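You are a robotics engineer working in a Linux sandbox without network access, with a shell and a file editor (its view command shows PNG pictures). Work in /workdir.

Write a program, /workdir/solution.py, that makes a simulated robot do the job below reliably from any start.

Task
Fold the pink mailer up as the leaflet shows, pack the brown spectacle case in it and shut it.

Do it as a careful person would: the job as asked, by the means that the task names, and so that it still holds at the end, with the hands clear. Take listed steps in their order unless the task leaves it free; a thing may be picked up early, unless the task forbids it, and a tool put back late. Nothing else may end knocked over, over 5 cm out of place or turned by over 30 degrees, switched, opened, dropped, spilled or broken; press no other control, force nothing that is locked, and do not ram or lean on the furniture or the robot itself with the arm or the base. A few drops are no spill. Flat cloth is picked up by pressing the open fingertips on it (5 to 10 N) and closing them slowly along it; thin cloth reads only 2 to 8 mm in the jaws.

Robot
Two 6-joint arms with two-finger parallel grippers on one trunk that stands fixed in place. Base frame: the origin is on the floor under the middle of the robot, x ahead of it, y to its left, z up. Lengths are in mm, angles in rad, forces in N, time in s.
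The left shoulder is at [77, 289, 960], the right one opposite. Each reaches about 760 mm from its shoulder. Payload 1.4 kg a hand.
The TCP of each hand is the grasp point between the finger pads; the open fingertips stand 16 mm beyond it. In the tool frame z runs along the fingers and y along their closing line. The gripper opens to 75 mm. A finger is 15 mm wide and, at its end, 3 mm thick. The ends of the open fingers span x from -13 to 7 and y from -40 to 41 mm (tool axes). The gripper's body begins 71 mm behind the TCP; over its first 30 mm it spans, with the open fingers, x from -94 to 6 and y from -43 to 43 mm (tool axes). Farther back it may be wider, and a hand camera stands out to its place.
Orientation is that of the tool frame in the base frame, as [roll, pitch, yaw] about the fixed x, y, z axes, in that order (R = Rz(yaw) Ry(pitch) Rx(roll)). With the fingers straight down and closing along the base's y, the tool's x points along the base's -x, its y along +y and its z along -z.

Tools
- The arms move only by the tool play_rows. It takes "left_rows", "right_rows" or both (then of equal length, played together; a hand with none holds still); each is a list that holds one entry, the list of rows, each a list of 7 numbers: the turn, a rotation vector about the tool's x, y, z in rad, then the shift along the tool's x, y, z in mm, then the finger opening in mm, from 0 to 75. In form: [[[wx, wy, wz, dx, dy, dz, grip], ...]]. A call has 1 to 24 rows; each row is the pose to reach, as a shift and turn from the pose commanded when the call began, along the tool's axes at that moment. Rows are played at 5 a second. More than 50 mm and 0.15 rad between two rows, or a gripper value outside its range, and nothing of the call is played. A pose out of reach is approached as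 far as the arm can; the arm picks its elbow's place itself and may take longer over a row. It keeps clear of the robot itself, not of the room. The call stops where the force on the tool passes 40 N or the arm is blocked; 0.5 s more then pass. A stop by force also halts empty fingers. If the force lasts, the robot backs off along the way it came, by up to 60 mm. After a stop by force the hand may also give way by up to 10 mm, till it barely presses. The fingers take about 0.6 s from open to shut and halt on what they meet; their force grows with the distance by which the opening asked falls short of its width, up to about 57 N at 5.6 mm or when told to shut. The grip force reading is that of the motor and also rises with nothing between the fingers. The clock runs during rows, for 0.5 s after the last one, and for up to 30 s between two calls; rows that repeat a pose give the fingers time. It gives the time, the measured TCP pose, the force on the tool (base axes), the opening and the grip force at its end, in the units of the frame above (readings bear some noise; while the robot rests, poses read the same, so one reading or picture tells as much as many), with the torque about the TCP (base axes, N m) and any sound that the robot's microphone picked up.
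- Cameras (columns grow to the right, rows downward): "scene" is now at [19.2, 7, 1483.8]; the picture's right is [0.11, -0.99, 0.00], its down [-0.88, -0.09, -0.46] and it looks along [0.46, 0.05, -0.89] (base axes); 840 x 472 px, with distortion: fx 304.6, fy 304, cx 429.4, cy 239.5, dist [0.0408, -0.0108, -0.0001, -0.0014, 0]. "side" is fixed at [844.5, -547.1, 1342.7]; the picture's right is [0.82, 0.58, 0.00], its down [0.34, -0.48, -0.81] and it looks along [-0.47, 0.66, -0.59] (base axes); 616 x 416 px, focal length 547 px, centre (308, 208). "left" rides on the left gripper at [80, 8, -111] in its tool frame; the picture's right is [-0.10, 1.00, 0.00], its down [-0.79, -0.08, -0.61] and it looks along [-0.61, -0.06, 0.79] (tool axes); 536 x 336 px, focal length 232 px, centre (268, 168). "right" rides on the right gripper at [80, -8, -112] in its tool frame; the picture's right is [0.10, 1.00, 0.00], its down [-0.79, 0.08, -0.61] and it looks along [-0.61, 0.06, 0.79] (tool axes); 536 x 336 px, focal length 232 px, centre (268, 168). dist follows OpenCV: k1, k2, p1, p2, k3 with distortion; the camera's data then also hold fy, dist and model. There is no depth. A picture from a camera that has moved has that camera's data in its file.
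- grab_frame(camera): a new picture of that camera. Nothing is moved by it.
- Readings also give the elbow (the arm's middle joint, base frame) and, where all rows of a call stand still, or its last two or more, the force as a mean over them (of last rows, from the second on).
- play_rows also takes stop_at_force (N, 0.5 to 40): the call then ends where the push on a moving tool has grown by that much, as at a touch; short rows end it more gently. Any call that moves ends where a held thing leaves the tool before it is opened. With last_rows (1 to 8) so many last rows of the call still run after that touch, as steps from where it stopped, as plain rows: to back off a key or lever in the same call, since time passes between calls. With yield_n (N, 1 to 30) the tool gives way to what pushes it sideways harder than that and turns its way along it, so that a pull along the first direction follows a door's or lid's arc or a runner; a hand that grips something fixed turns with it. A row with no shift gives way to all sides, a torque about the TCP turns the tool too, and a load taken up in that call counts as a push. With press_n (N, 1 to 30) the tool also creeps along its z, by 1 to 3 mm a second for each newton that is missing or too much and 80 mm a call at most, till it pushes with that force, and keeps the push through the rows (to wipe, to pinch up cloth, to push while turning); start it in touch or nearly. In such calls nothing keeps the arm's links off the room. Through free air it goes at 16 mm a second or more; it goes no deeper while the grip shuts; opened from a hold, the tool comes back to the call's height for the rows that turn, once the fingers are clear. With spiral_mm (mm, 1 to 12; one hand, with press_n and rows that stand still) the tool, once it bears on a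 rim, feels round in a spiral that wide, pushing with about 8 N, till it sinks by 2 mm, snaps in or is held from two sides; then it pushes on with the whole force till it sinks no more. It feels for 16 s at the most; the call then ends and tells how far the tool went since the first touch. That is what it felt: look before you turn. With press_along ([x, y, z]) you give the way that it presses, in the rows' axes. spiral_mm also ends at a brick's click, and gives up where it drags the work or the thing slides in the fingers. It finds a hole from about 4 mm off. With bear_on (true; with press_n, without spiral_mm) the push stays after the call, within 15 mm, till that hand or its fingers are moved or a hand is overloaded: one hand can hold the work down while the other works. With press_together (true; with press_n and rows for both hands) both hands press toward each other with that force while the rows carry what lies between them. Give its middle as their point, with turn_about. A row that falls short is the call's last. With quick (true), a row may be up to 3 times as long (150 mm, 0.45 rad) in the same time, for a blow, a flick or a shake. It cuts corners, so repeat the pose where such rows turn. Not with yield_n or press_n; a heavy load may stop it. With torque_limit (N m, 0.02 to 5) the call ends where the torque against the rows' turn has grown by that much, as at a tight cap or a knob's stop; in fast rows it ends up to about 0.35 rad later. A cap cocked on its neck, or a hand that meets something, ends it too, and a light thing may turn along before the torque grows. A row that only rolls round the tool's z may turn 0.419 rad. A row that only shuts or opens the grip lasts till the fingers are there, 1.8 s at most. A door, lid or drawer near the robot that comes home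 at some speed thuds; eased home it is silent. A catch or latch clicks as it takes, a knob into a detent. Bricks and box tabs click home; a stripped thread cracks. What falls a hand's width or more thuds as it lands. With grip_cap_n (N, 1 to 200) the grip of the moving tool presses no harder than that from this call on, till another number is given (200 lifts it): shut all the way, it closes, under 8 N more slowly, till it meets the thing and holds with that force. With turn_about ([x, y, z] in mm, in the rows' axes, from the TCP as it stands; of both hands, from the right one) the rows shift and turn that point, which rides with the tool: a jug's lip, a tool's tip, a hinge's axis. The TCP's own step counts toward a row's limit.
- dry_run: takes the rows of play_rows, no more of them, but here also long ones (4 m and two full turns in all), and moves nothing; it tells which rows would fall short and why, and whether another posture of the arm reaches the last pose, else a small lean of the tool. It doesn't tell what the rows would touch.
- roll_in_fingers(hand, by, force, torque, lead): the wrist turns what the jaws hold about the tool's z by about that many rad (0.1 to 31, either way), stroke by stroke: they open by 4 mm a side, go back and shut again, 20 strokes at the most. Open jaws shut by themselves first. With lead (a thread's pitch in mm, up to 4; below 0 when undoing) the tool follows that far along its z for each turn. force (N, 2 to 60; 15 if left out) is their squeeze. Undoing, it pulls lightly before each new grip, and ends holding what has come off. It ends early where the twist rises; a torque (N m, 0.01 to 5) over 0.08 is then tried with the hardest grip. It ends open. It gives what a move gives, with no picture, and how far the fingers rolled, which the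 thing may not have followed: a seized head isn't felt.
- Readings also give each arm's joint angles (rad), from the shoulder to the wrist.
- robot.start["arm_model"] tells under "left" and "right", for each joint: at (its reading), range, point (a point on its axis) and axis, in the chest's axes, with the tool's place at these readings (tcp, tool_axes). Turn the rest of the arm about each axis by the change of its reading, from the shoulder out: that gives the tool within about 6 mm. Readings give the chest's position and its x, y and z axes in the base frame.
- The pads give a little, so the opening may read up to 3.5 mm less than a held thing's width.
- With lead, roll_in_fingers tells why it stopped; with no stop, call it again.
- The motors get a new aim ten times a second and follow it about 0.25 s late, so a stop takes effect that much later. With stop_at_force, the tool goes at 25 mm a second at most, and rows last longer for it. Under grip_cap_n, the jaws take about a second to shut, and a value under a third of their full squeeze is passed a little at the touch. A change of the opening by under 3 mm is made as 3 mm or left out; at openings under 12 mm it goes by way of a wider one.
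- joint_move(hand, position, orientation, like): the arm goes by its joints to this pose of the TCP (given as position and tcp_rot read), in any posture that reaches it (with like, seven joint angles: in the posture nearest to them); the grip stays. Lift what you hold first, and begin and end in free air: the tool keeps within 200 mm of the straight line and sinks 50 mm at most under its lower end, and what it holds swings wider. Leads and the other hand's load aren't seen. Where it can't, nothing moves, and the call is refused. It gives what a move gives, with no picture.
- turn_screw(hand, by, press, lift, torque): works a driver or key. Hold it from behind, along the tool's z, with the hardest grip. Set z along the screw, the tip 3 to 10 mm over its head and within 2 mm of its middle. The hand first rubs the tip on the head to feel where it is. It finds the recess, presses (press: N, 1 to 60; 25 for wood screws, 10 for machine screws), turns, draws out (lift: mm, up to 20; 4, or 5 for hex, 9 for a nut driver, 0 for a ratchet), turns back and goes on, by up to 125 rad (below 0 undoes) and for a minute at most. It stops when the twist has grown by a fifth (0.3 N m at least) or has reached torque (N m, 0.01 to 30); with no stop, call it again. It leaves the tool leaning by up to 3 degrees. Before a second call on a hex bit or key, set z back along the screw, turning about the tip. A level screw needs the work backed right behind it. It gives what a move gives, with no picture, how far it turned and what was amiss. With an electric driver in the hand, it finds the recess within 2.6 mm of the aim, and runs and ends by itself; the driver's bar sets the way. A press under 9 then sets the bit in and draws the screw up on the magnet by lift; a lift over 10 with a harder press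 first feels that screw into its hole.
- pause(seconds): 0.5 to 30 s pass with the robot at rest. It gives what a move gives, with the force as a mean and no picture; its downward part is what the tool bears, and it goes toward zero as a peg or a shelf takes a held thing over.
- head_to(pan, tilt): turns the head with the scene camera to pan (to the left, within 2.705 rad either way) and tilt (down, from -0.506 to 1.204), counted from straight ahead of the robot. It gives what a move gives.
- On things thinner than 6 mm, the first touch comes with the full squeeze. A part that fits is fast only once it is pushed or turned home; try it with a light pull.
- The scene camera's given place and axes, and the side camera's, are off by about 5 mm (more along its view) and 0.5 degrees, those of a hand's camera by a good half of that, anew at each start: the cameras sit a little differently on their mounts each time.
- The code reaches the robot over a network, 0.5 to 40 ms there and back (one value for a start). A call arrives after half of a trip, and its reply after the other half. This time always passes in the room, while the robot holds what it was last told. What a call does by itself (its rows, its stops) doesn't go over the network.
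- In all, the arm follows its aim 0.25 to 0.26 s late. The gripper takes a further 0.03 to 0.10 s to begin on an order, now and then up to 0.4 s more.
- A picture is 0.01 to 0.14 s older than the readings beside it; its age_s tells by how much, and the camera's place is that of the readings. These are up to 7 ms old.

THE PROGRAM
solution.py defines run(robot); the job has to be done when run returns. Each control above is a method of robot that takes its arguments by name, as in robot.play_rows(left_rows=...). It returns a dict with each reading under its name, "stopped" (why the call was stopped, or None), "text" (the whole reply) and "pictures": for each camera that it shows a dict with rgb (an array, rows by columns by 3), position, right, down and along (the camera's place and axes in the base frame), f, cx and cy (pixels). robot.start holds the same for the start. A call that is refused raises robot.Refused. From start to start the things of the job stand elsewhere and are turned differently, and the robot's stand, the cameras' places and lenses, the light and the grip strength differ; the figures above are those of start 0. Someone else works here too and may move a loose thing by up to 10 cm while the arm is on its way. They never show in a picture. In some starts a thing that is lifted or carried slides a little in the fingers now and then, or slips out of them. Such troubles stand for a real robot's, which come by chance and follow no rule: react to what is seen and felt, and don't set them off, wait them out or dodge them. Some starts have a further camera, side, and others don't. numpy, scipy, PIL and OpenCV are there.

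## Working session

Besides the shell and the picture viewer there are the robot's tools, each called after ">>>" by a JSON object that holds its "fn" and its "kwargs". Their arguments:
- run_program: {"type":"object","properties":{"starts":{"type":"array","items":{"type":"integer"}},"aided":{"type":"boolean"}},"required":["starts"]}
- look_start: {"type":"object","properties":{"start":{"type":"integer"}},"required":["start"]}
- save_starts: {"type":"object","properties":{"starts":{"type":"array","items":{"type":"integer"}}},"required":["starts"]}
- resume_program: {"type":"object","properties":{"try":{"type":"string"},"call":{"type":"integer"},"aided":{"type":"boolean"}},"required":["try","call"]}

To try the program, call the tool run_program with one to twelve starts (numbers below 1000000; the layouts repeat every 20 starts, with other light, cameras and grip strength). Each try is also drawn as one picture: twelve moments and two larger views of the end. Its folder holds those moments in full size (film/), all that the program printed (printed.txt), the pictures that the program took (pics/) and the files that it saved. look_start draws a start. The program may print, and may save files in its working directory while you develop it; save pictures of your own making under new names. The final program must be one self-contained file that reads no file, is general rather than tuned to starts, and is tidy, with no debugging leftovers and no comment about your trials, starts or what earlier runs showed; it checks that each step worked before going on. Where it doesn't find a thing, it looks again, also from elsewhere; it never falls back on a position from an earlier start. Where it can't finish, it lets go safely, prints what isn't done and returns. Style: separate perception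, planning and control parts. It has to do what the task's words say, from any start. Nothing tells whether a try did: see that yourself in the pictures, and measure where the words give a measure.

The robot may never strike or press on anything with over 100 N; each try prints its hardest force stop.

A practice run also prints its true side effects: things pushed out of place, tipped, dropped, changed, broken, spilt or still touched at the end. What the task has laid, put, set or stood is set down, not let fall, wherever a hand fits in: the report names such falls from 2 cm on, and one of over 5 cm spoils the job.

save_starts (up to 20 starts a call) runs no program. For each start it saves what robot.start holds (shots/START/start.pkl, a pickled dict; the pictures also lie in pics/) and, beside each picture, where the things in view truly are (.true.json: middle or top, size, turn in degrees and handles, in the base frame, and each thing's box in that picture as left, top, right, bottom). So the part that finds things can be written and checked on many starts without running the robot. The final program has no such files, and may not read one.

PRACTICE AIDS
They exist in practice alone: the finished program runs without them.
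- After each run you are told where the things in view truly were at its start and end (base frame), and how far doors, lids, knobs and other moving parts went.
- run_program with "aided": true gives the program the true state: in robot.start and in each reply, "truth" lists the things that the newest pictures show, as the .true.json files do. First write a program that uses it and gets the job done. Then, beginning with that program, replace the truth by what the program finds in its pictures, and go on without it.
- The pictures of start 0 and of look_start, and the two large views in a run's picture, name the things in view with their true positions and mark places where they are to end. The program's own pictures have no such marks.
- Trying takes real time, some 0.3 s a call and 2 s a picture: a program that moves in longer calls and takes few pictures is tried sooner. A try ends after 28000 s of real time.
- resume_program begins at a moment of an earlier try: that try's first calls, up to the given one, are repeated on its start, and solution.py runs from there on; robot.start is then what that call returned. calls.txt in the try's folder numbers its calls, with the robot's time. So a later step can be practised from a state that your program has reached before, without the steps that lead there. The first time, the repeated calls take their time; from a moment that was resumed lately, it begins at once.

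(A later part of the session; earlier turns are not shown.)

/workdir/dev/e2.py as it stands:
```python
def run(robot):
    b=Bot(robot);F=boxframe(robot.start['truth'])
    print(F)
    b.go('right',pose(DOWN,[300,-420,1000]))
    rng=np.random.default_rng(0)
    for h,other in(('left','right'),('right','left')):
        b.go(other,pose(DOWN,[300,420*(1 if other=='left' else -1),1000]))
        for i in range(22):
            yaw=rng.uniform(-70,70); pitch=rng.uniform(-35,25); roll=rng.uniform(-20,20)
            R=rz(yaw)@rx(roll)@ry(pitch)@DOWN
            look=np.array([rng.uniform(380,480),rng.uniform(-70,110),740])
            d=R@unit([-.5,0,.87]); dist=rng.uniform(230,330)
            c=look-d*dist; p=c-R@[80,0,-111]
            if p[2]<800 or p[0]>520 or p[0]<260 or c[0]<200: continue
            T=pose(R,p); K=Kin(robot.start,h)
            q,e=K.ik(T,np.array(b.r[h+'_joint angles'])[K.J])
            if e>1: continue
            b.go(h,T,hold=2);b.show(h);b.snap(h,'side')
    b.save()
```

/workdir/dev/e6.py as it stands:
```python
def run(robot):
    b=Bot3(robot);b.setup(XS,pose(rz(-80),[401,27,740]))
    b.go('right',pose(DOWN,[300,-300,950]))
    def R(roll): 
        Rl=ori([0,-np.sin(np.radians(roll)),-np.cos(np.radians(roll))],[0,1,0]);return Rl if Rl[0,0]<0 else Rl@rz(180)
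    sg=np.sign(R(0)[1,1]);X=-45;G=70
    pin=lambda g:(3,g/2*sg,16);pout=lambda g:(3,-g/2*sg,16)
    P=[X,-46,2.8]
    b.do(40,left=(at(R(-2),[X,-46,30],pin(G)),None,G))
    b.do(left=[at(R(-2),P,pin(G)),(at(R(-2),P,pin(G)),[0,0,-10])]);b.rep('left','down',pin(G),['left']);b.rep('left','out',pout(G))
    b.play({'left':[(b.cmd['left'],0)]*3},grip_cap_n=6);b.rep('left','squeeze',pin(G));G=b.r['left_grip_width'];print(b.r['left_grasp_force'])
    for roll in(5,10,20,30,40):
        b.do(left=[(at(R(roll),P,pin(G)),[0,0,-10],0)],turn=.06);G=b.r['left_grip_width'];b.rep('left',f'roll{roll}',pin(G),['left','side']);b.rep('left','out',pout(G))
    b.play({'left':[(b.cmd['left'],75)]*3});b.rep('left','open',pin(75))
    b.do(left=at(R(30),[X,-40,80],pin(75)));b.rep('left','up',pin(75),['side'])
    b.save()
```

```bash
cd /workdir/src; cat p3_arm.py dbg.py dbg_run.py x_a.py x_b.py mk; cat chk.py dry.py
```

```text
# ------------------------------------------------------------------ the arms' model

SIDES = {"left": 1, "right": -1}
OPEN = 75.0
TIP = np.array([2.0, 0, 16])
APEXES = np.array([[4.3, -40.2, 16], [4.3, 40.2, 16]])
STIFFNESS = np.array([80, 80, 80, 10, 10, 10.0])
BACKLASH = np.radians([0.14, 0.05, 0.03, 0.04, 0.07, 0.05])


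class Arm:
    """Kinematics of one arm, with the errors that its own camera has shown."""
    JOINTS = [0, 1, 3, 4, 5, 6]
    ERROR_SPREAD = np.array([0.8, 0.8, 0.8, 2, 2, 4, 0.3, 0.3, 0.3, 2, 2, 4])

    def __init__(self, start, side):
        model = start["arm_model"][side]
        chest = pose(np.array(start["chest axes"]).T, start["chest position"])
        self.side = side
        self.home = np.array(model["at"])[self.JOINTS]
        self.limits = np.array(model["range"])[self.JOINTS].T + [[0.05], [-0.05]]
        self.points = apply(chest, np.array(model["point"])[self.JOINTS])
        self.axes = [unit(chest[:3, :3] @ model["axis"][j]) for j in self.JOINTS]
        tool = Rotation.from_matrix(np.array(model["tool_axes"]).T).as_matrix()
        self.tool = chest @ pose(tool, model["tcp"])
        self.errors = np.zeros(len(self.ERROR_SPREAD))
        self.mount = inverse(read_pose(start, side)) @ camera_pose(start["pictures"][side])

    def chain(self, joints):
        """The tool's pose, and a point on each joint's axis with its direction."""
        frame, points, axes = np.eye(4), [], []
        for point, axis, angle in zip(self.points, self.axes, joints - self.home):
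            points.append(apply(frame, point))
            axes.append(frame[:3, :3] @ axis)
            step = rotation(axis * angle)
            frame = frame @ pose(step, point - step @ point)
        return frame @ self.tool, np.array(points), np.array(axes)

    def jacobian(self, joints):
        frame, points, axes = self.chain(joints)
        return frame, np.vstack([np.cross(axes, frame[:3, 3] - points).T, axes.T])

    def true_pose(self, joints):
        return self.chain(joints + np.radians(self.errors[:6]))[0]

    def true_mount(self):
        return self.mount @ nudge(self.errors[6:])

    def true_camera(self, joints):
        return self.true_pose(joints) @ self.true_mount()

    def solve(self, goal, joints, true=True):
        """The joint readings nearest to the given ones for a pose, and by how much they miss."""
        weights = np.array([1, 1, 1, 200, 200, 200.0])
        for _ in range(40):
            frame, jacobian = self.jacobian(joints + true * np.radians(self.errors[:6]))
            miss = weights * np.r_[goal[:3, 3] - frame[:3, 3],
                                   rotation_vector(goal[:3, :3] @ frame[:3, :3].T)]
            if np.linalg.norm(miss) < 0.05:
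                break
            jacobian = jacobian * weights[:, None]
            step = np.linalg.solve(jacobian.T @ jacobian + 25 * np.eye(6), jacobian.T @ miss)
            joints = np.clip(joints + step * min(1, 0.4 / np.abs(step).max()), *self.limits)
        return joints, np.linalg.norm(miss)

    def read_joints(self, reading):
        joints = np.array(reading[f"{self.side}_joint angles"])[self.JOINTS]
        return self.solve(read_pose(reading, self.side), joints, true=False)[0]


def read_pose(reading, side):
    return pose(Rotation.from_euler("xyz", reading[f"{side}_tcp_rot"]).as_matrix(),
                reading[f"{side}_position"])


def camera_pose(picture):
    axes = np.c_[picture["right"], picture["down"], picture["along"]]
    return pose(Rotation.from_matrix(axes).as_matrix(), picture["position"])


def finger_corners(side, opening):
    """The hull of one finger in the tool's frame; side is +1 or -1 along its y."""
    sections = ((16, -2, 2.5), (0, -15, 6), (-20, -33, 14), (-40, -59, 22), (-56, -92, 28))
    return np.array([(x, side * (opening / 2 + y), z)
                     for z, back, thick in sections for x in (back, 8) for y in (0, thick)])


PALM = np.array([(x, y, z) for x in (-100, 10) for y in (-45, 45) for z in (-56, -90)])
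CAMERA_BODY = np.array([(x, y, z) for x in (55, 100) for y in (-30, 30) for z in (-84, -135)])


import pickle, time
np.set_printoptions(suppress=True, linewidth=200)
LOG = []
TRUE_NAMES = {'front wall': 'front', 'back wall': 'back', 'lid': 'lid', 'tuck flap': 'tuck'}
for _s in SIDES:
    TRUE_NAMES.update({f'{_s} outer wall': f'{_s} outer', f'{_s} wall top': f'{_s} top', f'{_s} inner wall': f'{_s} inner', f'{_s} front ear': f'{_s} front ear', f'{_s} back ear': f'{_s} back ear', f'{_s} lid wing': f'{_s} wing'})
def true_frame(truth):
    m = [t for t in truth or [] if t['name'] == 'pink mailer']
    return on_table(*m[0]['centre'][:2], m[0]['yaw']) if m else None
MID = {n: np.r_[(np.min(p[3], 0) + np.max(p[3], 0)) / 2, 0] for n, p in PANELS.items()}
def true_angles(truth):
    seen = {TRUE_NAMES[t['name'][12:]]: t for t in truth or [] if t['name'][12:] in TRUE_NAMES and 'now' in t}
    A = {k: t['now'] for k, t in seen.items()}; F = true_frame(truth)
    stale = [n for n in NAMES[1:] if n not in A and any(carries(n, k) for k in seen)]
    if stale and F is not None:
        old = TRUTH.get('A', {})
        def res(x):
            P = panel_poses({**A, **dict(zip(stale, x))})
            return np.r_[np.concatenate([apply(F @ P[NAMES.index(k)], MID[k]) - t['centre'] for k, t in seen.items()]), .02 * (x - [old.get(n, 0) for n in stale])]
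        A.update(zip(stale, least_squares(res, [old.get(n, 0) + .1 for n in stale]).x))
    return A
def slim(r): return {k: v for k, v in r.items() if k not in ('pictures', 'text', 'truth')}
def dump(robot): pickle.dump(dict(log=LOG, start=robot.start), open('log.pkl', 'wb'))
TRUTH = {}
SHORT = {n: ''.join(w[0] for w in n.split()).upper() if ' ' in n else n for n in NAMES}
def rep(b, side, label, point=TIP, cams=('side',)):
    h = b.hands
    for c in cams:
        r = b.robot.grab_frame(camera=c); TRUTH['F'] = true_frame(r['truth']) if true_frame(r['truth']) is not None else TRUTH.get('F')
        TRUTH.setdefault('A', {}).update(true_angles(r['truth']))
    if not cams:
        t = h.reading.get('truth'); TRUTH.setdefault('A', {}).update(true_angles(t))
        if true_frame(t) is not None: TRUTH['F'] = true_frame(t)
    G = inverse(b.frame); T = G @ h.tool(side); want = G @ h.arms[side].true_pose(h.goal[side]); d = difference(b.frame, TRUTH['off'] @ TRUTH['F'])
    print(f"{label:8s}{side[0]} t{h.reading['clock']:.0f} tip", apply(T, point).round(0), 'err', (apply(T, point) - apply(want, point)).round(0), 'rot', round(np.linalg.norm(difference(want, T)[:3])), 'f', (G[:3, :3] @ h.reading[side + '_contact_force']).round(0),
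          f"w{h.width(side):.0f}/{h.reading[side + '_grasp_force']:.0f}N", 'box', d[2:5].round(0), ' '.join(f'{SHORT[k]}={v:.0f}' for k, v in TRUTH['A'].items() if abs(v) > 1.5))
def state(b, name='state', quiet=False):
    h = b.hands
    d = dict(clock=h.reading['clock'], frame=b.frame, angles=b.angles, table_colour=b.table_colour, errors={s: a.errors for s, a in h.arms.items()}, mounts={s: a.mount for s, a in h.arms.items()}, arms={s: vars(a) for s, a in h.arms.items()},
             hands={k: getattr(h, k) for k in 'commanded sense aim goal load opening'.split()}, truth=dict(TRUTH), extra={k: v for k, v in vars(b).items() if k not in ('robot', 'hands', 'shot', 'views', 'arms')})
    pickle.dump(d, open(name + '.pkl', 'wb')); quiet or print('STATE', name, 'clock', h.reading['clock'])
class Counted:
    def __init__(s, robot): s._r = robot
    def __getattr__(s, k):
        a = getattr(s._r, k)
        if k in ('start', 'Refused'): return a
        def f(*x, **y):
            TRUTH['calls'] = TRUTH.get('calls', 0) + 1
            return a(*x, **y)
        return f
def restore(robot, path, call=None, cls=None):
    robot = Counted(robot)
    d = pickle.load(open(path, 'rb')); cls = cls or Aided; b = cls.__new__(cls); h = Hands.__new__(Hands)
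    ref = Hands(type('R', (), dict(start=pickle.load(open('/workdir/shots/0/start.pkl', 'rb'))))); vars(h).update(vars(ref))
    h.robot, h.reading = robot, robot.start; vars(h).update(d['hands'])
    for s in SIDES: vars(h.arms[s]).update(d['arms'][s])
    vars(b).update(d['extra']); b.robot, b.hands, b.arms = robot, h, h.arms; TRUTH.update(d['truth']); TRUTH['calls'] = call or TRUTH['calls']
    assert abs(d.get('clock', robot.start['clock']) - robot.start['clock']) < .3, 'wrong call'
    return b
def fmt(A): return ' '.join(f'{SHORT[k]}={v:.0f}' for k, v in A.items() if abs(v) > 1.5)
class Aided(Bench):
    """frame by vision, angles by truth; logs each look"""
    def __init__(self, robot): Bench.__init__(self, Counted(robot))
    def view(self, camera):
        v = Bench.view(self, camera); t = self.shot.get('truth')
        TRUTH.setdefault('A', {}).update(true_angles(t)); TRUTH['T'] = t
        if true_frame(t) is not None: TRUTH['F'] = true_frame(t)
        for c in t or []:
            if c['name'] == 'brown spectacle case': TRUTH['C'] = c
        return v
    def survey(self):
        Bench.survey(self); TRUTH['off'] = self.frame @ inverse(TRUTH['F'])
    def estimate(self, views, shift):
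        before = self.frame, dict(self.angles)
        if 'side' in self.robot.start['pictures'] or TRUTH.get('side', 1):
            try: TRUTH['A'].update(true_angles(self.robot.grab_frame(camera='side')['truth']))
            except self.robot.Refused: TRUTH['side'] = 0; TRUTH['calls'] -= 1
        self.angles = dict(TRUTH['A']); self.frame = ref = TRUTH['off'] @ TRUTH['F']
        fit = Bench.estimate(self, views, 5)
        n = TRUTH['n'] = TRUTH.get('n', 0) + 1
        pickle.dump(dict(views=[(v.picture, v.camera, v.table_colour, v.free) for v in views], before=before, frame=self.frame, angles=self.angles, truth=TRUTH['T']), open(f'look{n:02d}.pkl', 'wb'))
        print(f"LOOK{n} call {TRUTH.get('calls')} t{self.hands.reading['clock']:.0f} at {self.frame[0,3]:.0f},{self.frame[1,3]:.0f},{heading(self.frame):.0f} moved", difference(before[0], self.frame)[2:5].round(0), 'vs', difference(ref, self.frame)[2:5].round(0), f'{fit.share:.2f}', fmt(self.angles))
        state(self, f's{n:02d}', quiet=True)
        return fit
def _on_step(h, side, frame, way, extra):
    if not TRUTH.get('verbose') or not way.drive.any(): return
    t = h.reading.get('truth'); A = TRUTH.setdefault('A', {}); old = dict(A); A.update(true_angles(t))
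    if true_frame(t) is not None: TRUTH['F'] = true_frame(t)
    p = apply(inverse(frame) @ h.tool(side), way.point)
    print(f"  {side[0]}", p.round(0), 'err', (p - way.place()).round(0), f'F{np.linalg.norm(way.force):.0f}{extra:+.0f}', 'box', difference(frame, TRUTH['off'] @ TRUTH['F'])[2:5].round(0), ' '.join(f'{SHORT[k]}={v:.0f}' for k, v in A.items() if abs(v - old.get(k, 0)) > .7))
Hands.on_step = _on_step

def _on_reply(h):
    extra = [l for l in h.reading['text'].split('\n') if not l.startswith(('clock', 'left_', 'right_', 'chest', 'head', 'left joints', 'right joints', 'stops so far'))]
    if extra: print('  !!', f"t{h.reading['clock']:.0f}", extra)
Hands.on_reply = _on_reply

import builtins
def print(*a, **k):
    with open('out.txt', 'a') as f: builtins.print(*a, **k, file=f)
def run(robot):
    b = Aided(robot); b.survey()
    try:
        work = work_frame(b.table); print('work', work[:2, 3])
        slide_case(b, apply(work, [314, 104, 0]))
        slide_blank(b, work)
        for k in range(3):
            if b.angles.get('front', 0) < 15: lift_flap(b, 'left', (-40, -56.5), -Y, 51.5, 180, 20, 36)
        lift_flap(b, 'left', (-149.5, 0), -X, 57, 270, 12, 45)
        lift_flap(b, 'right', (149.5, 0), X, 57, 270, 15, 45)
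        TRUTH['verbose'] = 1
        raise_back_wall(b)
        raise_front_wall(b)
    except Trouble as e: print('TROUBLE', e)
def run(robot):
    b = restore(robot, '/workdir/runs/035_start0/s12.pkl')
    try:
        TRUTH['verbose'] = 1
        roll_side_wall(b, 'right')
        if b.angles['right inner'] > 80: roll_side_wall(b, 'left')
    except Trouble as e: print('TROUBLE', e)
#!/bin/sh
cd /workdir/src; cat p[1-9]_*.py dbg.py dbg_run.py "$@" > ../solution.py; python3 -m py_compile ../solution.py
exec(open('/workdir/src/lib.py').read())
from scipy.spatial import ConvexHull
ST0=pickle.load(open('/workdir/shots/0/start.pkl','rb'))
def box_(x,y,z): return np.array([(a,b,c) for a in x for b in y for c in z],float)
def dense(V,step=14):
    H=ConvexHull(V);P=[V]
    for a,b in {tuple(sorted((s[i],s[(i+1)%3]))) for s in H.simplices for i in range(3)}:
        n=int(np.linalg.norm(V[a]-V[b])/step)
        if n:P.append(V[a]+(V[b]-V[a])*((np.arange(n)+1)/(n+1))[:,None])
    return np.vstack(P),np.unique(H.equations.round(4),axis=0)
_c={}
def parts(side,op):
    k=(side,round(op/4))
    if k not in _c:
        y=8*SIDES[side]
        _c[k]=[dense(V) for V in(finger_corners(1,op),finger_corners(-1,op),PALM.astype(float),box_((-82,-5),(-32,32),(-90,-190)),box_((55,100),(y-22,y+22),(-84,-135)),box_((-5,55),(-20,20),(-95,-130)))]
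    return _c[k]
_lk,_X=pickle.load(open('/workdir/dev/spheres.pkl','rb'));_m=(_X[:,3]>13);_lk,_X=_lk[_m],_X[_m]
def spheres(ch):
    T,P,A=ch;z=T[:3,2]
    def fr(o,x,y): x=unit(x);y=unit(y-x*(y@x));return pose(np.c_[x,y,np.cross(x,y)],o)
    Fs=np.array([T,fr(P[5],A[4],np.cross(z,A[4])),fr(P[3],A[4],A[3]),fr(P[3],P[3]-P[2],A[3])])
    C=np.einsum('kij,kj->ki',Fs[_lk,:3,:3],_X[:,:3])+Fs[_lk,:3,3]
    return np.vstack([C,P[3],P[4],P[5],(P[4]+P[5])/2]),np.r_[_X[:,3],38,34,34,34]
def sdist(side,op,T,pts,skip=None):
    L=apply(inverse(T),pts)
    return np.min([(L@E[:,:3].T+E[:,3]).max(1) for k,(_,E) in enumerate(parts(side,op)) if k!=skip],0)
_g=np.stack(np.meshgrid(np.arange(-210,211,7.),np.arange(-110,265,7.),[0.],indexing='ij'),-1).reshape(-1,3);_l=panel_at(_g)
PP=np.vstack([_g[_l>=0],EDGE_POINT]);PL=np.r_[_l[_l>=0],EDGE_PANEL]
def check(F,ways,angles,q0=None,ignore=()):
    """ways {side: Way in box frame} -> dict of clearances"""
    out={};geo={};q={}
    pts=place_points(panel_poses(angles),PL,PP)
    for s,w in ways.items():
        arm=ARMS[s];q[s],miss=arm.solve(F@w.tool,(q0 or Q0)[s]);ch=arm.chain(q[s]);op=w.opening or 0
        out[s[0]+'lim']=np.degrees(min((q[s]-arm.limits[0]).min(),(arm.limits[1]-q[s]).min(),2.95-q[s][2],q[s][2]-.35)) if miss<1 else -miss
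        P=apply(F@w.tool,np.vstack([p for p,_ in parts(s,op)]));C,R=spheres(ch);geo[s]=(P,C,R,op,F@w.tool)
        beam=lambda p:np.linalg.norm(np.maximum(np.c_[p[:,0]-185,p[:,2]-845],0),axis=1)+np.minimum(np.maximum(p[:,0]-185,p[:,2]-845),0)
        out[s[0]+'beam']=min(beam(P).min(),(beam(C)-R).min())
        leaf=lambda p:np.maximum((545+max(F[1,3]+20,0)*1.05+.5*(p[:,2]-740)-p@INWARD)*.9,p[:,2]-1060)
        out[s[0]+'leaf']=min(leaf(P).min(),(leaf(C)-R).min())
        loc=apply(inverse(F@w.tool),P);out[s[0]+'tab']=min(P[loc[:,2]<-10,2].min(),(C[:,2]-R).min())-740
        d=np.minimum(sdist(s,op,w.tool,pts,(0 if w.point[1]>0 else 1) if getattr(w,'skip',0) else None),(np.linalg.norm(apply(F,pts)[:,None]-C,axis=2)-R).min(1))-1.4
        for i,n in enumerate(NAMES):
            if n not in ignore and n!='base' and abs(pts[PL==i,2]).max()>4 and d[PL==i].min()<8: out[s[0]+':'+n]=d[PL==i].min()
    if len(geo)==2:
        a,b=geo['left'],geo['right']
        out['arms']=min(sdist('left',a[3],a[4],b[0]).min(),sdist('right',b[3],b[4],a[0]).min(),(sdist('left',a[3],a[4],b[1])-b[2]).min(),(sdist('right',b[3],b[4],a[1])-a[2]).min(),(np.linalg.norm(a[1][:,None]-b[1],axis=2)-a[2][:,None]-b[2]).min())
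    return out,q
ARMS={s:Arm(ST0,s) for s in SIDES};Q0={s:ARMS[s].home for s in SIDES}
def report(name,frames,steps,ignore=()):
    """steps: list of (ways, angles)"""
    print('==',name)
    for F in frames:
        worst={};q=None
        for k,(ways,angles) in enumerate(steps):
            o,qq=check(F,ways,angles,q,ignore);q={**Q0,**(q or {}),**qq}
            for key,v in o.items():
                if key not in worst or v<worst[key][0]: worst[key]=(v,k)
        print(f'  ({F[0,3]:.0f},{F[1,3]:.0f},{heading(F):.0f})',' '.join(f'{key}={v:.0f}@{k}' for key,(v,k) in worst.items() if v<25))
from scipy.optimize import minimize
FR=[on_table(410,-25,-70),on_table(425,85,-70)]
def margin(frames,steps,ignore,cap=22):
    v=[]
    for F in frames:
        q=None
        for ways,angles in steps:
            o,qq=check(F,ways,angles,q,ignore);q={**Q0,**(q or {}),**qq}
            v+=[x*(2.5 if ':' in k else 2 if 'tab' in k else 1) for k,x in o.items() if not any(k.endswith(i) for i in ignore)]
    v=np.minimum(np.array(v),cap+20);return -6*np.log(np.exp(-np.maximum(v,-60)/6).sum())
def optimise(name,build,x0,scale,ignore=(),frames=None,n=120,pen=lambda x:0):
    frames=frames or FR;x=np.array(x0,float);sc=np.array(scale,float);rng=np.random.default_rng(0)
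    f=lambda x:margin(frames,build(x),ignore)-pen(x);best=f(x);s=1.
    for k in range(n):
        y=x+sc*s*rng.normal(size=len(x))*(rng.random(len(x))<.5);v=f(y)
        if v>best:x,best,s=y,v,min(s*1.3,1.5)
        else:s=max(s*.95,.25)
    report(f'{name} {x.round(0).astype(int).tolist()} {best:.0f}',frames,build(x),ignore);return x
exec(open('/workdir/src/chk.py').read())
import inspect
def checkq(F,q,ops,angles):
    out={};geo={};pts=place_points(panel_poses(angles),PL,PP)
    for s in q:
        arm=ARMS[s];ch=arm.chain(q[s]);op=ops[s];T=ch[0]
        out[s[0]+'lim']=np.degrees(min((q[s]-arm.limits[0]).min(),(arm.limits[1]-q[s]).min(),2.95-q[s][2],q[s][2]-.35))
        P=apply(T,np.vstack([p for p,_ in parts(s,op)]));C,R=spheres(ch);geo[s]=(P,C,R,op,T)
        beam=lambda p:np.linalg.norm(np.maximum(np.c_[p[:,0]-185,p[:,2]-845],0),axis=1)+np.minimum(np.maximum(p[:,0]-185,p[:,2]-845),0)
        out[s[0]+'beam']=min(beam(P).min(),(beam(C)-R).min())
        leaf=lambda p:np.maximum((545+max(F[1,3]+20,0)*1.05+.5*(p[:,2]-740)-p@INWARD)*.9,p[:,2]-1060)
        out[s[0]+'leaf']=min(leaf(P).min(),(leaf(C)-R).min())
        loc=apply(inverse(T),P);out[s[0]+'tab']=min(P[loc[:,2]<-10,2].min(),(C[:,2]-R).min())-740
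        d=np.minimum(sdist(s,op,inverse(F)@T,pts),(np.linalg.norm(apply(F,pts)[:,None]-C,axis=2)-R).min(1))-1.4
        for i,n in enumerate(NAMES):
            if abs(pts[PL==i,2]).max()>4: out[s[0]+':'+SHORT[n]]=d[PL==i].min()
    a,b=geo['left'],geo['right']
    out['arms']=min(sdist('left',a[3],a[4],b[0]).min(),sdist('right',b[3],b[4],a[0]).min(),(sdist('left',a[3],a[4],b[1])-b[2]).min(),(sdist('right',b[3],b[4],a[1])-a[2]).min(),(np.linalg.norm(a[1][:,None]-b[1],axis=2)-a[2][:,None]-b[2]).min())
    return out
class DryHands(Hands):
    def joints(s,side): return s.goal[side] if hasattr(s,'goal') else s.arms[side].home
    def width(s,side): return s.opening[side] or getattr(s,'fakew',50)
    def on_step(s,*a): pass
    def play(s,paths,**o):
        fr=[f for f in inspect.stack(0) if 'p8_' in f.filename or 'p9_' in f.filename];key=(fr[0].function,fr[0].lineno) if fr else ('?',0)
        if key!=s.key: s.flush();s.key=key
        n=max(map(len,paths.values()))
        for k in range(n):
            for side,p in paths.items(): s.goal[side],s.load[side],s.opening[side]=p[max((k+1)*len(p)//n-1,0)]
            s.n+=1
            if k%2 and k<n-1: continue
            A={**s.b.angles,**(fr[0].frame.f_locals.get('rests',{}) if fr else {})}
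            for kk,v in checkq(s.b.frame,s.goal,s.opening,A).items():
                if kk[0] in [x[0] for x in paths] or kk=='arms':
                    if kk not in s.worst or v<s.worst[kk][0]: s.worst[kk]=(v,s.n)
    def flush(s):
        t=' '.join(f'{k}={v:.0f}@{n}' for k,(v,n) in s.worst.items() if v<(8 if ':' in k else 12 if 'tab' in k or 'lim' in k else 20))
        if t: print(f'  {s.key[0]}:{s.key[1]} n{s.n}',t)
        s.worst={};s.n=0
class Dry(Bench):
    def __init__(b,F,angles):
        b.hands=h=DryHands(type('R',(),dict(start=ST0)));h.b=b;h.key=None;h.worst={};h.n=0;b.arms=h.arms;b.frame=F;b.angles=dict(angles);b.watching=set(SIDES)
        t=apply(F,[0,40,20])
        for s in SIDES: h.goal[s]=lookout_joints(b.arms[s],t,LOOKOUTS[s])
    def look(b,*a,**k):
        b.angles.update(getattr(b,'after',{}));b.withdraw(*SIDES);b.hands.flush()
def rep(*a,**k): pass
def dry(f,angles,*a,after={},frames=None,**k):
    for F in frames or [on_table(410,-20,-74),on_table(428,90,-68)]:
        print(f'== {f.__name__} {a} ({F[0,3]:.0f},{F[1,3]:.0f},{heading(F):.0f})');b=Dry(F,{**dict.fromkeys(NAMES[1:],0),**angles});b.after=after
        try: f(b,*a,**k)
        except Trouble as e: print('TROUBLE',e,b.hands.key)
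        b.hands.flush()
```

```bash
cd /workdir/src; cat p4_vision.py; cat /tmp/e6.py; cat /tmp/e2.py; ls /workdir /workdir/start0/pics
```

```text
# ------------------------------------------------------------------ perception


def image_of(picture, points):
    """The pixels at which points in the camera's frame show."""
    depth = np.maximum(points[..., 2], 1)
    x, y = points[..., 0] / depth, points[..., 1] / depth
    if "dist" in picture:
        k1, k2, p1, p2 = picture["dist"][:4]
        r2 = np.minimum(x * x + y * y, 4)
        gain = 1 + k1 * r2 + k2 * r2 * r2
        x, y = (x * gain + 2 * p1 * x * y + p2 * (r2 + 2 * x * x),
                y * gain + p1 * (r2 + 2 * y * y) + 2 * p2 * x * y)
    return np.stack([picture["cx"] + picture["f"] * x,
                     picture["cy"] + picture.get("fy", picture["f"]) * y], -1) - 0.5


class View:
    """One picture with its camera."""

    def __init__(self, picture, camera, table_colour=None):
        self.picture, self.camera, self.slack = picture, camera, np.full(6, 1e-3)
        self.rgb = cv2.GaussianBlur(picture["rgb"].astype(np.float32), (0, 0), 0.7) + 4
        self.chroma = np.log(self.rgb[..., [0, 2]] / self.rgb[..., [1]])
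        self.free = np.ones(self.rgb.shape[:2], np.uint8)
        self.table_colour = self.find_table_colour() if table_colour is None else table_colour
        red, blue = np.moveaxis(self.chroma - self.table_colour, -1, 0)
        self.red, self.blue = red, blue
        self.pink = np.clip(np.minimum(red / 0.2, blue / 0.13), 0, 1).astype(np.float32)
        dark = (self.rgb[..., 1] < 0.4 * np.percentile(self.rgb[..., 1], 90)) & (red < 0.15)
        dark = cv2.morphologyEx(dark.astype(np.uint8), cv2.MORPH_OPEN, np.ones((5, 5)))
        self.free[cv2.dilate(dark, np.ones((3, 3))) > 0] = 0

    def project(self, points):
        return image_of(self.picture, apply(inverse(self.camera), points))

    def hide(self, points):
        """Leaves out the part of the picture that the hull of the points covers."""
        local = apply(inverse(self.camera), points)
        local = local[local[:, 2] > 10]
        if len(local) > 2:
            hull = cv2.convexHull(np.round(image_of(self.picture, local)).astype(np.int32))
            cv2.fillConvexPoly(self.free, hull, 0)
            cv2.polylines(self.free, [hull], True, 0, 7)

    @staticmethod
    def sample(image, pixels, outside=0.0):
        return map_coordinates(image, [pixels[..., 1], pixels[..., 0]], order=1, cval=outside)

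    def from_above(self, image, height=0.0):
        """The image as a map of the table, one cell for each point of GRID."""
        return self.sample(image.astype(np.float32), self.project(GRID + Z * height))

    def find_table_colour(self):
        green = self.from_above(self.rgb[..., 1])
        lit = green > 0.6 * np.percentile(green[green > 0], 90)
        colours = np.stack([self.from_above(self.chroma[..., k])[lit] for k in (0, 1)], -1)
        colours = colours[np.abs(colours - [0.06, -0.14]).max(1) < 0.16]
        return np.median(colours, 0)


CELL = 4.0
GRID = np.stack(np.meshgrid(np.arange(-100, 1000, CELL), np.arange(-560, 700, CELL), [TABLE_Z],
                            indexing="ij"), -1)[:, :, 0]


def cell_of(points):
    return (points[..., :2] - GRID[0, 0, :2]) / CELL


def find_blank(view, yaws=range(-180, 180, 3)):
    """Matches the flat blank's shape on the table: its frame and the share of it that is seen."""
    pink = view.from_above(view.pink * view.free, BOARD)
    bare = view.from_above((np.hypot(view.red, view.blue) < 0.1) & (view.rgb[..., 1] > 70)
                           & (view.free > 0), BOARD)
    span = np.arange(-BLANK_REACH - 20, BLANK_REACH + 21, CELL)
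    around = np.stack(np.meshgrid(span, span, [0], indexing="ij"), -1)[:, :, 0]
    best = (-np.inf, None)
    for yaw in yaws:
        inside = (panel_at(around @ turn(Z, yaw)) >= 0).astype(np.float32)
        ring = cv2.dilate(inside, np.ones((11, 11))) - inside
        score = (cv2.filter2D(pink, -1, inside - ring, borderType=cv2.BORDER_CONSTANT)
                 - cv2.filter2D(bare, -1, inside, borderType=cv2.BORDER_CONSTANT)) / inside.sum()
        if score.max() > best[0]:
            x, y, _ = GRID[np.unravel_index(score.argmax(), score.shape)]
            best = (score.max(), on_table(x, y, yaw))
    return best[1], best[0]


class Outline:
    """The mailer's edges that a view should show, for a guess at its frame and angles."""

    def __init__(self, view, frame, angles):
        poses = panel_poses(angles)
        eye = apply(inverse(frame), view.camera[:3, 3])
        facing = np.sign([apply(inverse(p), eye)[2] for p in poses])
        flat = EDGE_POINT + Z * BOARD / 2 * facing[EDGE_PANEL, None]

        def place(points):
            return place_points(poses, EDGE_PANEL, points)

        def show(points):
            return view.project(apply(frame, place(points)))

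        pixels = show(flat)
        along = show(flat + 0.5 * np.cross(Z, EDGE_NORMAL)) - pixels
        normals = along[:, ::-1] * [1, -1] / (np.linalg.norm(along, axis=1)[:, None] + 1e-9)
        spread = ((show(flat + 0.5 * EDGE_NORMAL) - pixels) * normals).sum(1) * 2
        normals *= np.sign(spread)[:, None]
        mm_a_pixel = 1 / np.maximum(np.abs(spread), 0.02)[:, None]
        ahead = apply(inverse(view.camera) @ frame, place(flat))[:, 2] > 20
        seen = (ahead & (np.abs(spread) > 0.1) & (view.sample(view.free, pixels) > 0)
                & (first_hit(poses, eye, place(flat - EDGE_NORMAL)) == EDGE_PANEL))
        behind = np.maximum(*[first_hit(poses, eye, place(flat + EDGE_NORMAL * (1 + k * mm_a_pixel)))
                              for k in (1, 3)])
        self.panel, self.flat, self.behind = EDGE_PANEL[seen], flat[seen], behind[seen]
        self.pixels, self.normals = pixels[seen], normals[seen]


def place_points(poses, panels, points):
    return np.einsum("nij,nj->ni", poses[panels, :3, :3], points) + poses[panels, :3, 3]


def find_pink_rims(view, pixels, normals, reach):
    """Along each normal, the step from pink to something else: whether found, and how far off."""
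    steps = np.arange(-reach - 3, reach + 3.1, 0.5)
    line = pixels[:, None] + normals[:, None] * steps[:, None]
    pink, free = view.sample(view.pink, line), view.sample(view.free, line)
    tint = view.sample(view.rgb[..., 0] - view.rgb[..., 1] * np.exp(view.table_colour[0]), line)
    inner, outer = (pink[:, :-12] + pink[:, 2:-10]) / 2, (pink[:, 12:] + pink[:, 10:-2]) / 2
    usable = (inner > 0.65) & (outer < 0.45) & (free[:, :-12] > 0) & (free[:, 12:] > 0)
    fall = np.maximum(tint[:, 5:-7] - tint[:, 7:-5], 0) * usable
    offsets = steps[6:-6]
    best = (fall * np.exp(-0.5 * (offsets / reach) ** 2)).argmax(1)
    fall = np.maximum(tint[:, 5:-7] - tint[:, 7:-5], 0) * (np.abs(offsets - offsets[best, None]) <= 2)
    found = usable[np.arange(len(best)), best] & (fall.max(1) > 2.5)
    return found, (fall ** 2 * offsets).sum(1) / ((fall ** 2).sum(1) + 1e-9)


class Fit:
    """Lays the mailer's outline on one or more views.

    spread is how far its frame may be off (turns, then shifts, in its own axes);
    loose names the angles to fit as well, each with how far it may be off.
    """

    def __init__(self, views, frame, angles, spread, loose=None, reaches=(16, 8, 4, 2.5)):
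        self.views, self.start, self.guess, self.loose = views, frame, angles, loose or {}
        spread = np.concatenate([spread, list(self.loose.values())] + [v.slack for v in views])
        self.x = np.zeros(len(spread))
        self.place()
        for reach in reaches:
            matches = [self.match(k, reach) for k in range(len(views))]
            for _ in range(4):
                parts = [self.misses(k, *match[:4]) for k, match in enumerate(matches)]
                miss, slopes = (np.concatenate(part) for part in zip(*parts))
                weighted = slopes.T / (max(reach / 4, 1.0) ** 2 + (2 * miss) ** 2)
                self.information = weighted @ slopes
                self.x -= np.linalg.solve(self.information + np.diag(spread ** -2.0),
                                          weighted @ miss + self.x / spread ** 2)
                self.place()
        self.share = (np.abs(miss) < 1.2).sum() / max(sum(match[4] for match in matches), 50)
        self.doubt = np.sqrt(np.diag(np.linalg.inv(self.information + np.diag(spread ** -2.0))))

    def place(self):
        frame, folds, cameras = np.split(self.x, [6, 6 + len(self.loose)])
        self.frame = self.start @ nudge(frame)
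        self.angles = {**self.guess, **{name: self.guess.get(name, 0) + change
                                        for name, change in zip(self.loose, folds)}}
        self.poses = panel_poses(self.angles)
        self.cameras = [view.camera @ nudge(change)
                        for view, change in zip(self.views, cameras.reshape(-1, 6))]

    def match(self, k, reach):
        """The outline's points that are found in a view, where, and how many were sought."""
        view = self.views[k]
        outline = Outline(view, view.camera @ inverse(self.cameras[k]) @ self.frame, self.angles)
        rim = np.flatnonzero(outline.behind < 0)
        found, offsets = find_pink_rims(view, outline.pixels[rim], outline.normals[rim], reach)
        use = rim[found]
        goals = outline.pixels[use] + outline.normals[use] * offsets[found, None]
        return outline.panel[use], outline.flat[use], goals, outline.normals[use], len(rim)

    def misses(self, k, panels, flat, goals, normals):
        """By how many pixels the matched points are off, and how that changes with the fit."""
        def off(points):
            return ((image_of(self.views[k].picture, points) - goals) * normals).sum(1)

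        def twist(points, gradient):
            return np.c_[np.radians(np.cross(points, gradient)), gradient]

        points, seen_from = place_points(self.poses, panels, flat), inverse(self.cameras[k]) @ self.frame
        local = apply(seen_from, points)
        gradient = np.stack([off(local + 0.1 * e) - off(local) for e in (X, Y, Z)], -1) / 0.1
        slopes = np.zeros((len(points), len(self.x)))
        slopes[:, :6] = twist(points, gradient @ seen_from[:3, :3])
        creases, axes = crease_lines(self.poses)
        for column, j in enumerate(map(NAMES.index, self.loose), 6):
            slopes[:, column] = CARRIES[j, panels] * np.radians(
                np.cross(points - creases[j], slopes[:, 3:6]) @ axes[j])
        first = 6 + len(self.loose) + 6 * k
        slopes[:, first:first + 6] = -twist(local, gradient)
        return off(local), slopes


def find_table(view, frame):
    """A map of how far inside the table's top each point of GRID lies."""
    green = view.from_above(view.rgb[..., 1])
    bare = view.from_above(np.hypot(view.red, view.blue) < 0.09) > 0.5
    covered = view.from_above((view.pink > 0.3) | (view.red > 0.25)) > 0.5
    top = (bare & (green > 0.55 * np.percentile(green[bare], 80))) | covered
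    top = cv2.morphologyEx(top.astype(np.uint8), cv2.MORPH_CLOSE, np.ones((4, 4)))
    labels = cv2.connectedComponents(cv2.morphologyEx(top, cv2.MORPH_OPEN, np.ones((9, 9))))[1]
    top = binary_fill_holes(labels == labels[tuple(cell_of(frame[:3, 3]).astype(int))])
    return distance_transform_edt(top) * CELL


def least_margin(table, points):
    return map_coordinates(table, cell_of(points).T, order=1).min()


def case_hull():
    """Points on the spectacle case, whose edges are rounded."""
    ball = [(cos(a) * cos(b), sin(a) * cos(b), sin(b))
            for a in range(0, 360, 30) for b in range(-90, 91, 30)]
    return np.array([Z * CASE[2] / 2 + np.sign(np.round(p, 3) + 1e-4) * (CASE / 2 - 11)
                     + np.multiply(p, 11) for p in ball])


CASE_HULL = case_hull()


def find_case(view, near=None):
    """The spectacle case's frame on the table, fitted to a brown patch; None if none fits."""
    brown = ((view.red > 0.26) & (view.blue < -0.06) & (view.free > 0)).astype(np.uint8)
    brown = cv2.morphologyEx(brown, cv2.MORPH_CLOSE, np.ones((5, 5)))
    count, labels = cv2.connectedComponents(brown)
    cells = view.sample(labels, np.round(view.project(GRID + Z * CASE[2] / 2)))
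    ways = np.array([(cos(a), sin(a)) for a in range(0, 360, 10)])
    best = (np.inf, None)
    for label in range(1, count):
        spots = GRID[cells == label][:, :2]
        if not 0.6 < len(spots) * CELL ** 2 / (CASE[0] * CASE[1]) < 3:
            continue
        if near is not None and np.linalg.norm(spots.mean(0) - near[:2]) > 200:
            continue
        extent = (np.argwhere(labels == label)[:, ::-1] @ ways.T).max(0)

        def misses(x):
            return (view.project(apply(on_table(*x), CASE_HULL)) @ ways.T).max(0) - extent

        along = np.linalg.svd(spots - spots.mean(0), full_matrices=False)[2][0]
        x = least_squares(misses, [*spots.mean(0), bearing(along)], loss="soft_l1").x
        scale = np.linalg.norm(on_table(*x)[:3, 3] - view.camera[:3, 3]) / view.picture["f"]
        miss = np.abs(misses(x)).mean() * scale
        if miss < min(best[0], 7):
            best = (miss, on_table(*x))
    return best[1]


def find_apexes(arm, pictures):
    """The pixels at which the open fingers' dark tips end in the hand's own pictures."""
    grey = np.median([picture["rgb"].mean(-1) for picture in pictures], 0)
    steps = np.stack(np.meshgrid(*[np.arange(-14, 14.1, 0.25)] * 2), -1)
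    apexes = []
    for guess in image_of(pictures[0], apply(inverse(arm.mount), APEXES)):
        patch = View.sample(grey, guess + steps)
        dark = steps[patch < np.percentile(patch, [3, 70]).mean()]
        top = dark[dark[:, 1] < dark[:, 1].min() + 1.5]
        apexes.append(guess + [top[:, 0].mean(), top[:, 1].min()])
    return np.array(apexes)


class Sighting:
    """The flat blank as a hand's camera saw it."""

    def __init__(self, joints, view, fit):
        self.joints, self.picture = joints, view.picture
        self.blank = inverse(view.camera) @ fit.frame
        doubt = (4 * np.linalg.inv(fit.information[:6, :6] + 1e-6 * np.eye(6))
                 + np.diag([0.15] * 3 + [0.7] * 3) ** 2)
        self.weight = np.linalg.cholesky(np.linalg.inv(doubt)).T


def calibrate(arms, sightings, frame):
    """Finds both arms' errors from their sightings of the blank, and returns its frame."""
    apexes = {side: find_apexes(arm, [s.picture for s in sightings[side]])
              for side, arm in arms.items()}

    def misses(x):
        now, result = frame @ nudge(np.r_[0, 0, x[:3], 0]), [x[:3] / [3, 10, 10]]
        for (side, arm), errors in zip(arms.items(), x[3:].reshape(2, -1)):
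            arm.errors = errors
            tips = image_of(sightings[side][0].picture, apply(inverse(arm.true_mount()), APEXES))
            result += [errors / arm.ERROR_SPREAD, (tips - apexes[side]).ravel() / 0.5]
            result += [s.weight @ difference(s.blank, inverse(arm.true_camera(s.joints)) @ now)
                       for s in sightings[side]]
        return np.concatenate(result)

    guess = np.zeros(3 + 2 * len(Arm.ERROR_SPREAD))
    best = least_squares(misses, guess, loss="soft_l1", f_scale=2, max_nfev=15).x
    return frame @ nudge(np.r_[0, 0, best[:3], 0]), np.sqrt(np.mean(misses(best) ** 2))


exec(open('/workdir/src/chk.py').read())
FR[:]=[on_table(412,-20,-74),on_table(428,90,-68)]
R={**dict.fromkeys(NAMES[1:],0),'front':90,'back':90,'lid':0,'left inner':17,'right inner':19,**{f'{s} {p} ear':82 for s in SIDES for p in ('front','back')}}
for side in SIDES:
  s=-SIDES[side]
  for lean in (40,48,55,60):
    M=stance(90-90*s,s*lean,0)
    report(f'{side} {lean}',FR,[({side:at(M,[103*s,0,z],np.array([8,0,2.]),w)},{**R,'front':a,'back':a}) for z,w,a in ((110,52,67),(55,52,67),(37,16,90))],(side+' front ear',side+' back ear'))
exec(open('/workdir/src/dry.py').read())
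R={'front':70,'back':80,'lid':0,'left inner':17,'right inner':19,**{f'{s} {p} ear':82 for s in SIDES for p in ('front','back')}}
L={f'right {p}':90 for p in ('outer','top','inner')}
dry(roll_side_wall,R,'right',after=L)
dry(roll_side_wall,{**R,**L,'back':86,'front':86},'left')
for w in roll_up_ways({**dict.fromkeys(NAMES,0),**R},'right'): print(apply(w.tool,TIP).round(0),w.place().round(0),w.force.round(1),w.drive.round(1))
/workdir:
__pycache__
dev
pics
runs
shots
solution.py
src
start0

/workdir/start0/pics:
000_left.json
000_left.png
000_right.json
000_right.png
000_scene.json
000_scene.png
000_side.json
000_side.png
```

```bash
cd /workdir; ls runs | tail -8; ls runs/037_start0 runs/037_start0/pics | head -60; ls dev pics | head -50; cat runs/038_start0/out.txt | tail -40
```

```text
031_start0
032_start0
033_start0
034_start0
035_start0
036_start0
037_start0
038_start0
runs/037_start0:
calls.txt
film
film.png
look13.pkl
out.txt
pics
printed.txt
s13.pkl
solution.py

runs/037_start0/pics:
430_side.json
430_side.png
451_side.json
451_side.png
460_side.json
460_side.png
462_side.json
462_side.png
464_side.json
464_side.png
466_side.json
466_side.png
471_left.json
471_left.png
472_right.json
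472_right.png
473_scene.json
473_scene.png
474_side.json
474_side.png
dev:
base.py
cal.py
cal0.py
calib.py
carve.py
e1.py
e10.py
e11.py
e12.py
e13.py
e2.py
e3.py
e4.py
e5.py
e6.py
e7.py
e8.py
e9.py
flatfit.py
fr.py
gfit.py
gparse.py
guardS.pkl
guardS2.pkl
kin.py
model.py
mont.py
rect.py
spheres.pkl
stiff.py
top.py
x0.py

pics:
  r [200.  -2.  21.] err [-4. -2. -4.] F2+0 box [ 0. -0.  1.] front=68
  r [198.  -2.  26.] err [-1. -2. -3.] F3+1 box [ 0. -0.  1.] RI=26 RT=1
  r [191.  -3.  37.] err [ 0. -3. -3.] F3+1 box [ 0. -0.  1.] RI=36 RT=5
  r [178.  -4.  53.] err [-3. -4. -2.] F2+1 box [ 0. -0.  1.] RI=49 RT=11 RO=3
  r [166.  -4.  64.] err [-1. -4. -3.] F2+1 box [ 0. -0.  1.] RI=54 RT=13 RO=10
  r [152.  -5.  72.] err [-0. -5. -5.] F2+1 box [ 0. -0.  1.] RI=63 RT=13 RO=16
  r [141.   4.  63.] err [-1.  4. -1.] F2+1 box [ 0. -0.  1.] RI=64 RO=28
  r [131.   4.  68.] err [ 1.  4. -1.] F2+1 box [ 0. -0.  1.] RT=12 RO=35
  r [119.   4.  72.] err [ 1.  4. -0.] F2+1 box [ 0. -0.  1.] RI=65 RO=44
  r [109.   4.  72.] err [ 3.  4. -2.] F2+1 box [ 0. -0.  1.] RI=71 RO=50
  r [93.  4. 72.] err [ 0.  4. -2.] F2+1 box [ 0. -0.  1.] RI=73 RO=62
  r [80.  4. 70.] err [-0.  4. -1.] F2+1 box [ 0. -0.  1.] RO=73
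level   r t629 tip [109.   7.  57.] err [-0.  4. -1.] rot 0 f [ 1. -0.  3.] w60/0N box [ 0. -0.  1.] LI=17 LFE=80 RI=74 RFE=83 LBE=82 RT=11 RO=73 front=68 RBE=81 back=64
  r [124.   9.  47.] err [4. 9. 3.] F1+1 box [ 0. -0.  1.] RFE=84 RT=10 RO=78 RBE=83
  r [112.   8.  47.] err [3. 8. 2.] F1+1 box [ 0. -0.  1.] RI=76 RFE=85 RO=80 RBE=85
  r [104.   7.  47.] err [3. 7. 1.] F1+1 box [ 0. -0.  1.] RFE=88 RT=9 RO=86 RBE=87
  r [102.   5.  42.] err [1. 5. 0.] F3+1 box [ 0. -0.  1.] RI=88 RFE=89 RT=11 RO=89 RBE=89
  r [100.   3.  37.] err [-1.  3.  1.] F4+2 box [ 0. -0.  1.] RI=105 RFE=92 RO=91 RBE=92
  r [97.  2. 38.] err [-4.  2.  9.] F4+4 box [ 0. -0.  1.] RI=107 RFE=95 RO=92 RBE=94
  r [94.  2. 39.] err [-6.  2. 17.] F3+5 box [ 0. -0.  1.] RI=109 RFE=94 RBE=93
  r [90.  1. 39.] err [-10.   1.  22.] F3+5 box [ 0. -0.  1.] 
down    r t638 tip [83.  1. 39.] err [-10.   1.  22.] rot 4 f [  4. -10.  30.] w29/49N box [ 0. -0.  1.] LI=17 LFE=80 RI=109 RFE=93 LBE=82 RT=10 RO=92 front=68 RBE=93 back=64
squeeze r t644 tip [82.  2. 39.] err [-11.   2.  22.] rot 4 f [  3. -10.  26.] w30/12N box [ 0. -0.  1.] LI=17 LFE=80 RI=106 RFE=95 LBE=82 RT=13 RO=92 front=69 RBE=94 back=66
squeeze r t646 tip [83.  1. 38.] err [-10.   1.  21.] rot 4 f [  3. -10.  28.] w30/22N box [ 0. -0.  1.] LI=17 LFE=80 RI=108 RFE=94 LBE=82 RT=11 RO=92 front=69 RBE=93 back=66
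squeeze r t648 tip [84.  2. 39.] err [-9.  2. 22.] rot 4 f [  3. -10.  26.] w29/30N box [ 0. -0.  1.] LI=17 LFE=80 RI=110 RFE=92 LBE=82 RT=10 RO=91 front=69 RBE=92 back=66
  !! t652 ['stopped in row 7 (right hand): the held thing left the tool; the commanded pose is now the measured one']
TROUBLE stopped in row 7 (right hand): the held thing left the tool; the commanded pose is now the measured one
```

View /workdir/start0/pics/000_side.png

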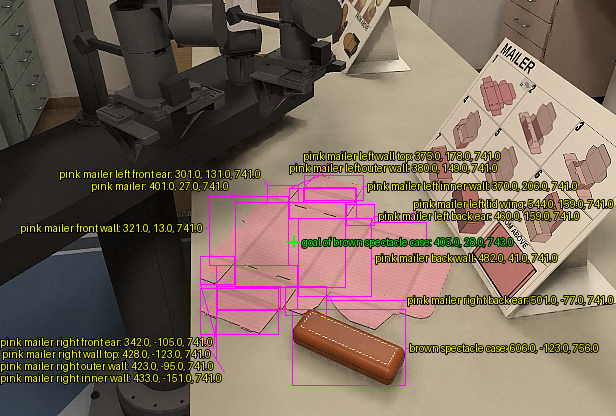

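```bash
cd /workdir; cat runs/037_start0/out.txt | tail -30; sed -n 410,420p runs/037_start0/calls.txt | cut -c1-150; ls runs/036_start0 runs/036_start0/pics; cat dev/mont.py
```

```text
  r [199.  -2.  24.] err [-4. -2. -3.] F2+0 box [ 0. -0.  1.] front=68
  r [199.  -2.  25.] err [-1. -2. -4.] F3+1 box [ 0. -0.  1.] 
  r [193.  -3.  36.] err [ 0. -3. -2.] F3+1 box [ 0. -0.  1.] RI=32 RT=4
  r [183.  -3.  49.] err [-2. -3. -2.] F3+1 box [ 0. -0.  1.] RI=44 RT=9 RO=1
  r [173.  -4.  60.] err [-2. -4. -3.] F2+1 box [ 0. -0.  1.] RI=49 RT=11 RO=6
  r [162.  -4.  70.] err [-1. -4. -4.] F2+1 box [ 0. -0.  1.] RI=54 RT=13 RO=12
  r [149.  -5.  77.] err [-1. -5. -5.] F1+1 box [ 0. -0.  1.] RI=61 RO=18
  r [137.  -5.  81.] err [ 2. -5. -6.] F1+1 box [ 0. -0.  1.] RI=66 RO=24
  r [126.   5.  70.] err [-3.  5.  1.] F2+1 box [ 0. -0.  1.] RI=67 RO=38
  r [118.   5.  73.] err [-1.  5.  2.] F2+1 box [ 0. -0.  1.] RT=12 RO=46
  r [105.   5.  74.] err [-2.  5.  1.] F2+0 box [ 0. -0.  1.] RI=70 RO=54
  r [98.  4. 71.] err [-1.  4.  0.] F2+0 box [ 0. -0.  1.] RI=76 RO=58
  r [88.  4. 67.] err [-2.  4. -1.] F2+0 box [ 0. -0.  1.] RI=81 RO=64
  r [81.  4. 65.] err [-1.  4.  0.] F2+0 box [ 0. -0.  1.] RI=84 RO=69
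  r [74.  4. 60.] err [-2.  4.  0.] F2+0 box [ 0. -0.  1.] RI=88 RO=75 RBE=82
level   r t632 tip [106.   4.  60.] err [-2.  4.  0.] rot 1 f [ 1. -1.  2.] w60/0N box [ 0. -0.  1.] LI=17 LFE=80 RI=88 RFE=83 LBE=82 RT=12 RO=75 front=68 RBE=82 back=64
  r [106.   4.  55.] err [-1.  4.  1.] F4+0 box [ 0. -0.  1.] RI=95 RT=11 RBE=84
  r [96.  4. 52.] err [-6.  4.  4.] F5+1 box [ 0. -0.  1.] RFE=87 RT=9 RO=84 RBE=99
  r [85.  5. 47.] err [-12.   5.   4.] F5+2 box [ 0. -0.  1.] RI=93 RFE=96 RO=93 RBE=117 back=68
  r [80.  5. 46.] err [-15.   5.   9.] F4+4 box [ 0. -0.  1.] RI=94 RFE=103 RT=7 RO=95 RBE=122 back=69
  r [79.  5. 45.] err [-16.   5.  15.] F3+7 box [ 0. -0.  1.] RI=104 RFE=117 RT=-4 RO=99 front=68 RBE=128 back=71
  r [80.  5. 45.] err [-15.   5.  21.] F2+12 box [ 0. -0.  1.] RI=108 RT=-8 RO=100
  r [80.  3. 41.] err [-15.   3.  24.] F2+14 box [ 0. -0.  1.] 
down    r t638 tip [80.  3. 41.] err [-15.   3.  24.] rot 4 f [  3. -10.  32.] w30/56N box [ 0. -0.  1.] LI=17 LFE=80 RI=108 RFE=118 LBE=82 RT=-8 RO=100 front=67 RBE=129 back=71
squeeze r t645 tip [80.  3. 41.] err [-15.   3.  24.] rot 4 f [  2. -10.  31.] w31/14N box [ 0. -0.  1.] LI=17 LFE=80 RI=98 RFE=120 LBE=82 RT=2 RO=100 front=68 RBE=131 back=72
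squeeze r t647 tip [80.  3. 41.] err [-15.   3.  24.] rot 4 f [  2. -10.  31.] w31/22N box [ 0. -0.  1.] LI=17 LFE=80 RI=99 RFE=120 LBE=82 RT=2 RO=100 front=68 RBE=131 back=72
squeeze r t648 tip [80.  3. 41.] err [-15.   3.  24.] rot 4 f [ 2. -9. 31.] w30/32N box [ 0. -0.  1.] LI=17 LFE=80 RI=101 RFE=120 LBE=82 RO=100 front=68 RBE=130 back=72
LOOK13 call 417 t660 at 414,-16,-76 moved [0. 1. 0.] vs [-0.  1. -0.] 0.83 LI=17 LFE=80 RI=60 RFE=83 LBE=82 RO=58 front=67 RBE=80 back=71
410 649.7 s play_rows
411 653.3 s play_rows
412 656.6 s play_rows
413 660.2 s play_rows
414 660.2 s grab_frame
415 660.3 s grab_frame
416 660.3 s grab_frame
417 660.4 s grab_frame
runs/036_start0:
calls.txt
film
film.png
look13.pkl
out.txt
pics
printed.txt
s13.pkl
solution.py

runs/036_start0/pics:
429_side.json
429_side.png
449_side.json
449_side.png
457_side.json
457_side.png
460_side.json
460_side.png
462_side.json
462_side.png
464_side.json
464_side.png
468_left.json
468_left.png
469_right.json
469_right.png
470_scene.json
470_scene.png
471_side.json
471_side.png
import sys,glob
from PIL import Image,ImageDraw
def mont(files,cols,out='/tmp/a.png',scale=1,crop=None):
    ims=[]
    for f in files:
        im=Image.open(f).convert('RGB')
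        if crop and 'side' in f: im=im.crop(crop)
        ims.append(im)
    h=int(max(i.size[1] for i in ims)*scale)
    ims=[i.resize((int(i.size[0]*h/i.size[1]),h),Image.LANCZOS) for i in ims]
    for i,f in zip(ims,files): ImageDraw.Draw(i).text((3,3),f.split('/')[-1],fill=(0,255,0))
    rows=[ims[i:i+cols] for i in range(0,len(ims),cols)]
    W=Image.new('RGB',(max(sum(i.size[0] for i in r) for r in rows),h*len(rows)))
    for y,r in enumerate(rows):
        x=0
        for i in r: W.paste(i,(x,y*h));x+=i.size[0]
    W.save(out)
if __name__=='__main__':
    import argparse
    p=argparse.ArgumentParser();p.add_argument('f',nargs='+');p.add_argument('-c',type=int,default=3);p.add_argument('-s',type=float,default=1);p.add_argument('--crop',default=None);p.add_argument('-o',default='/tmp/a.png')
    a=p.parse_args();mont(a.f,a.c,a.o,a.s,tuple(map(int,a.crop.split(','))) if a.crop else None)
```

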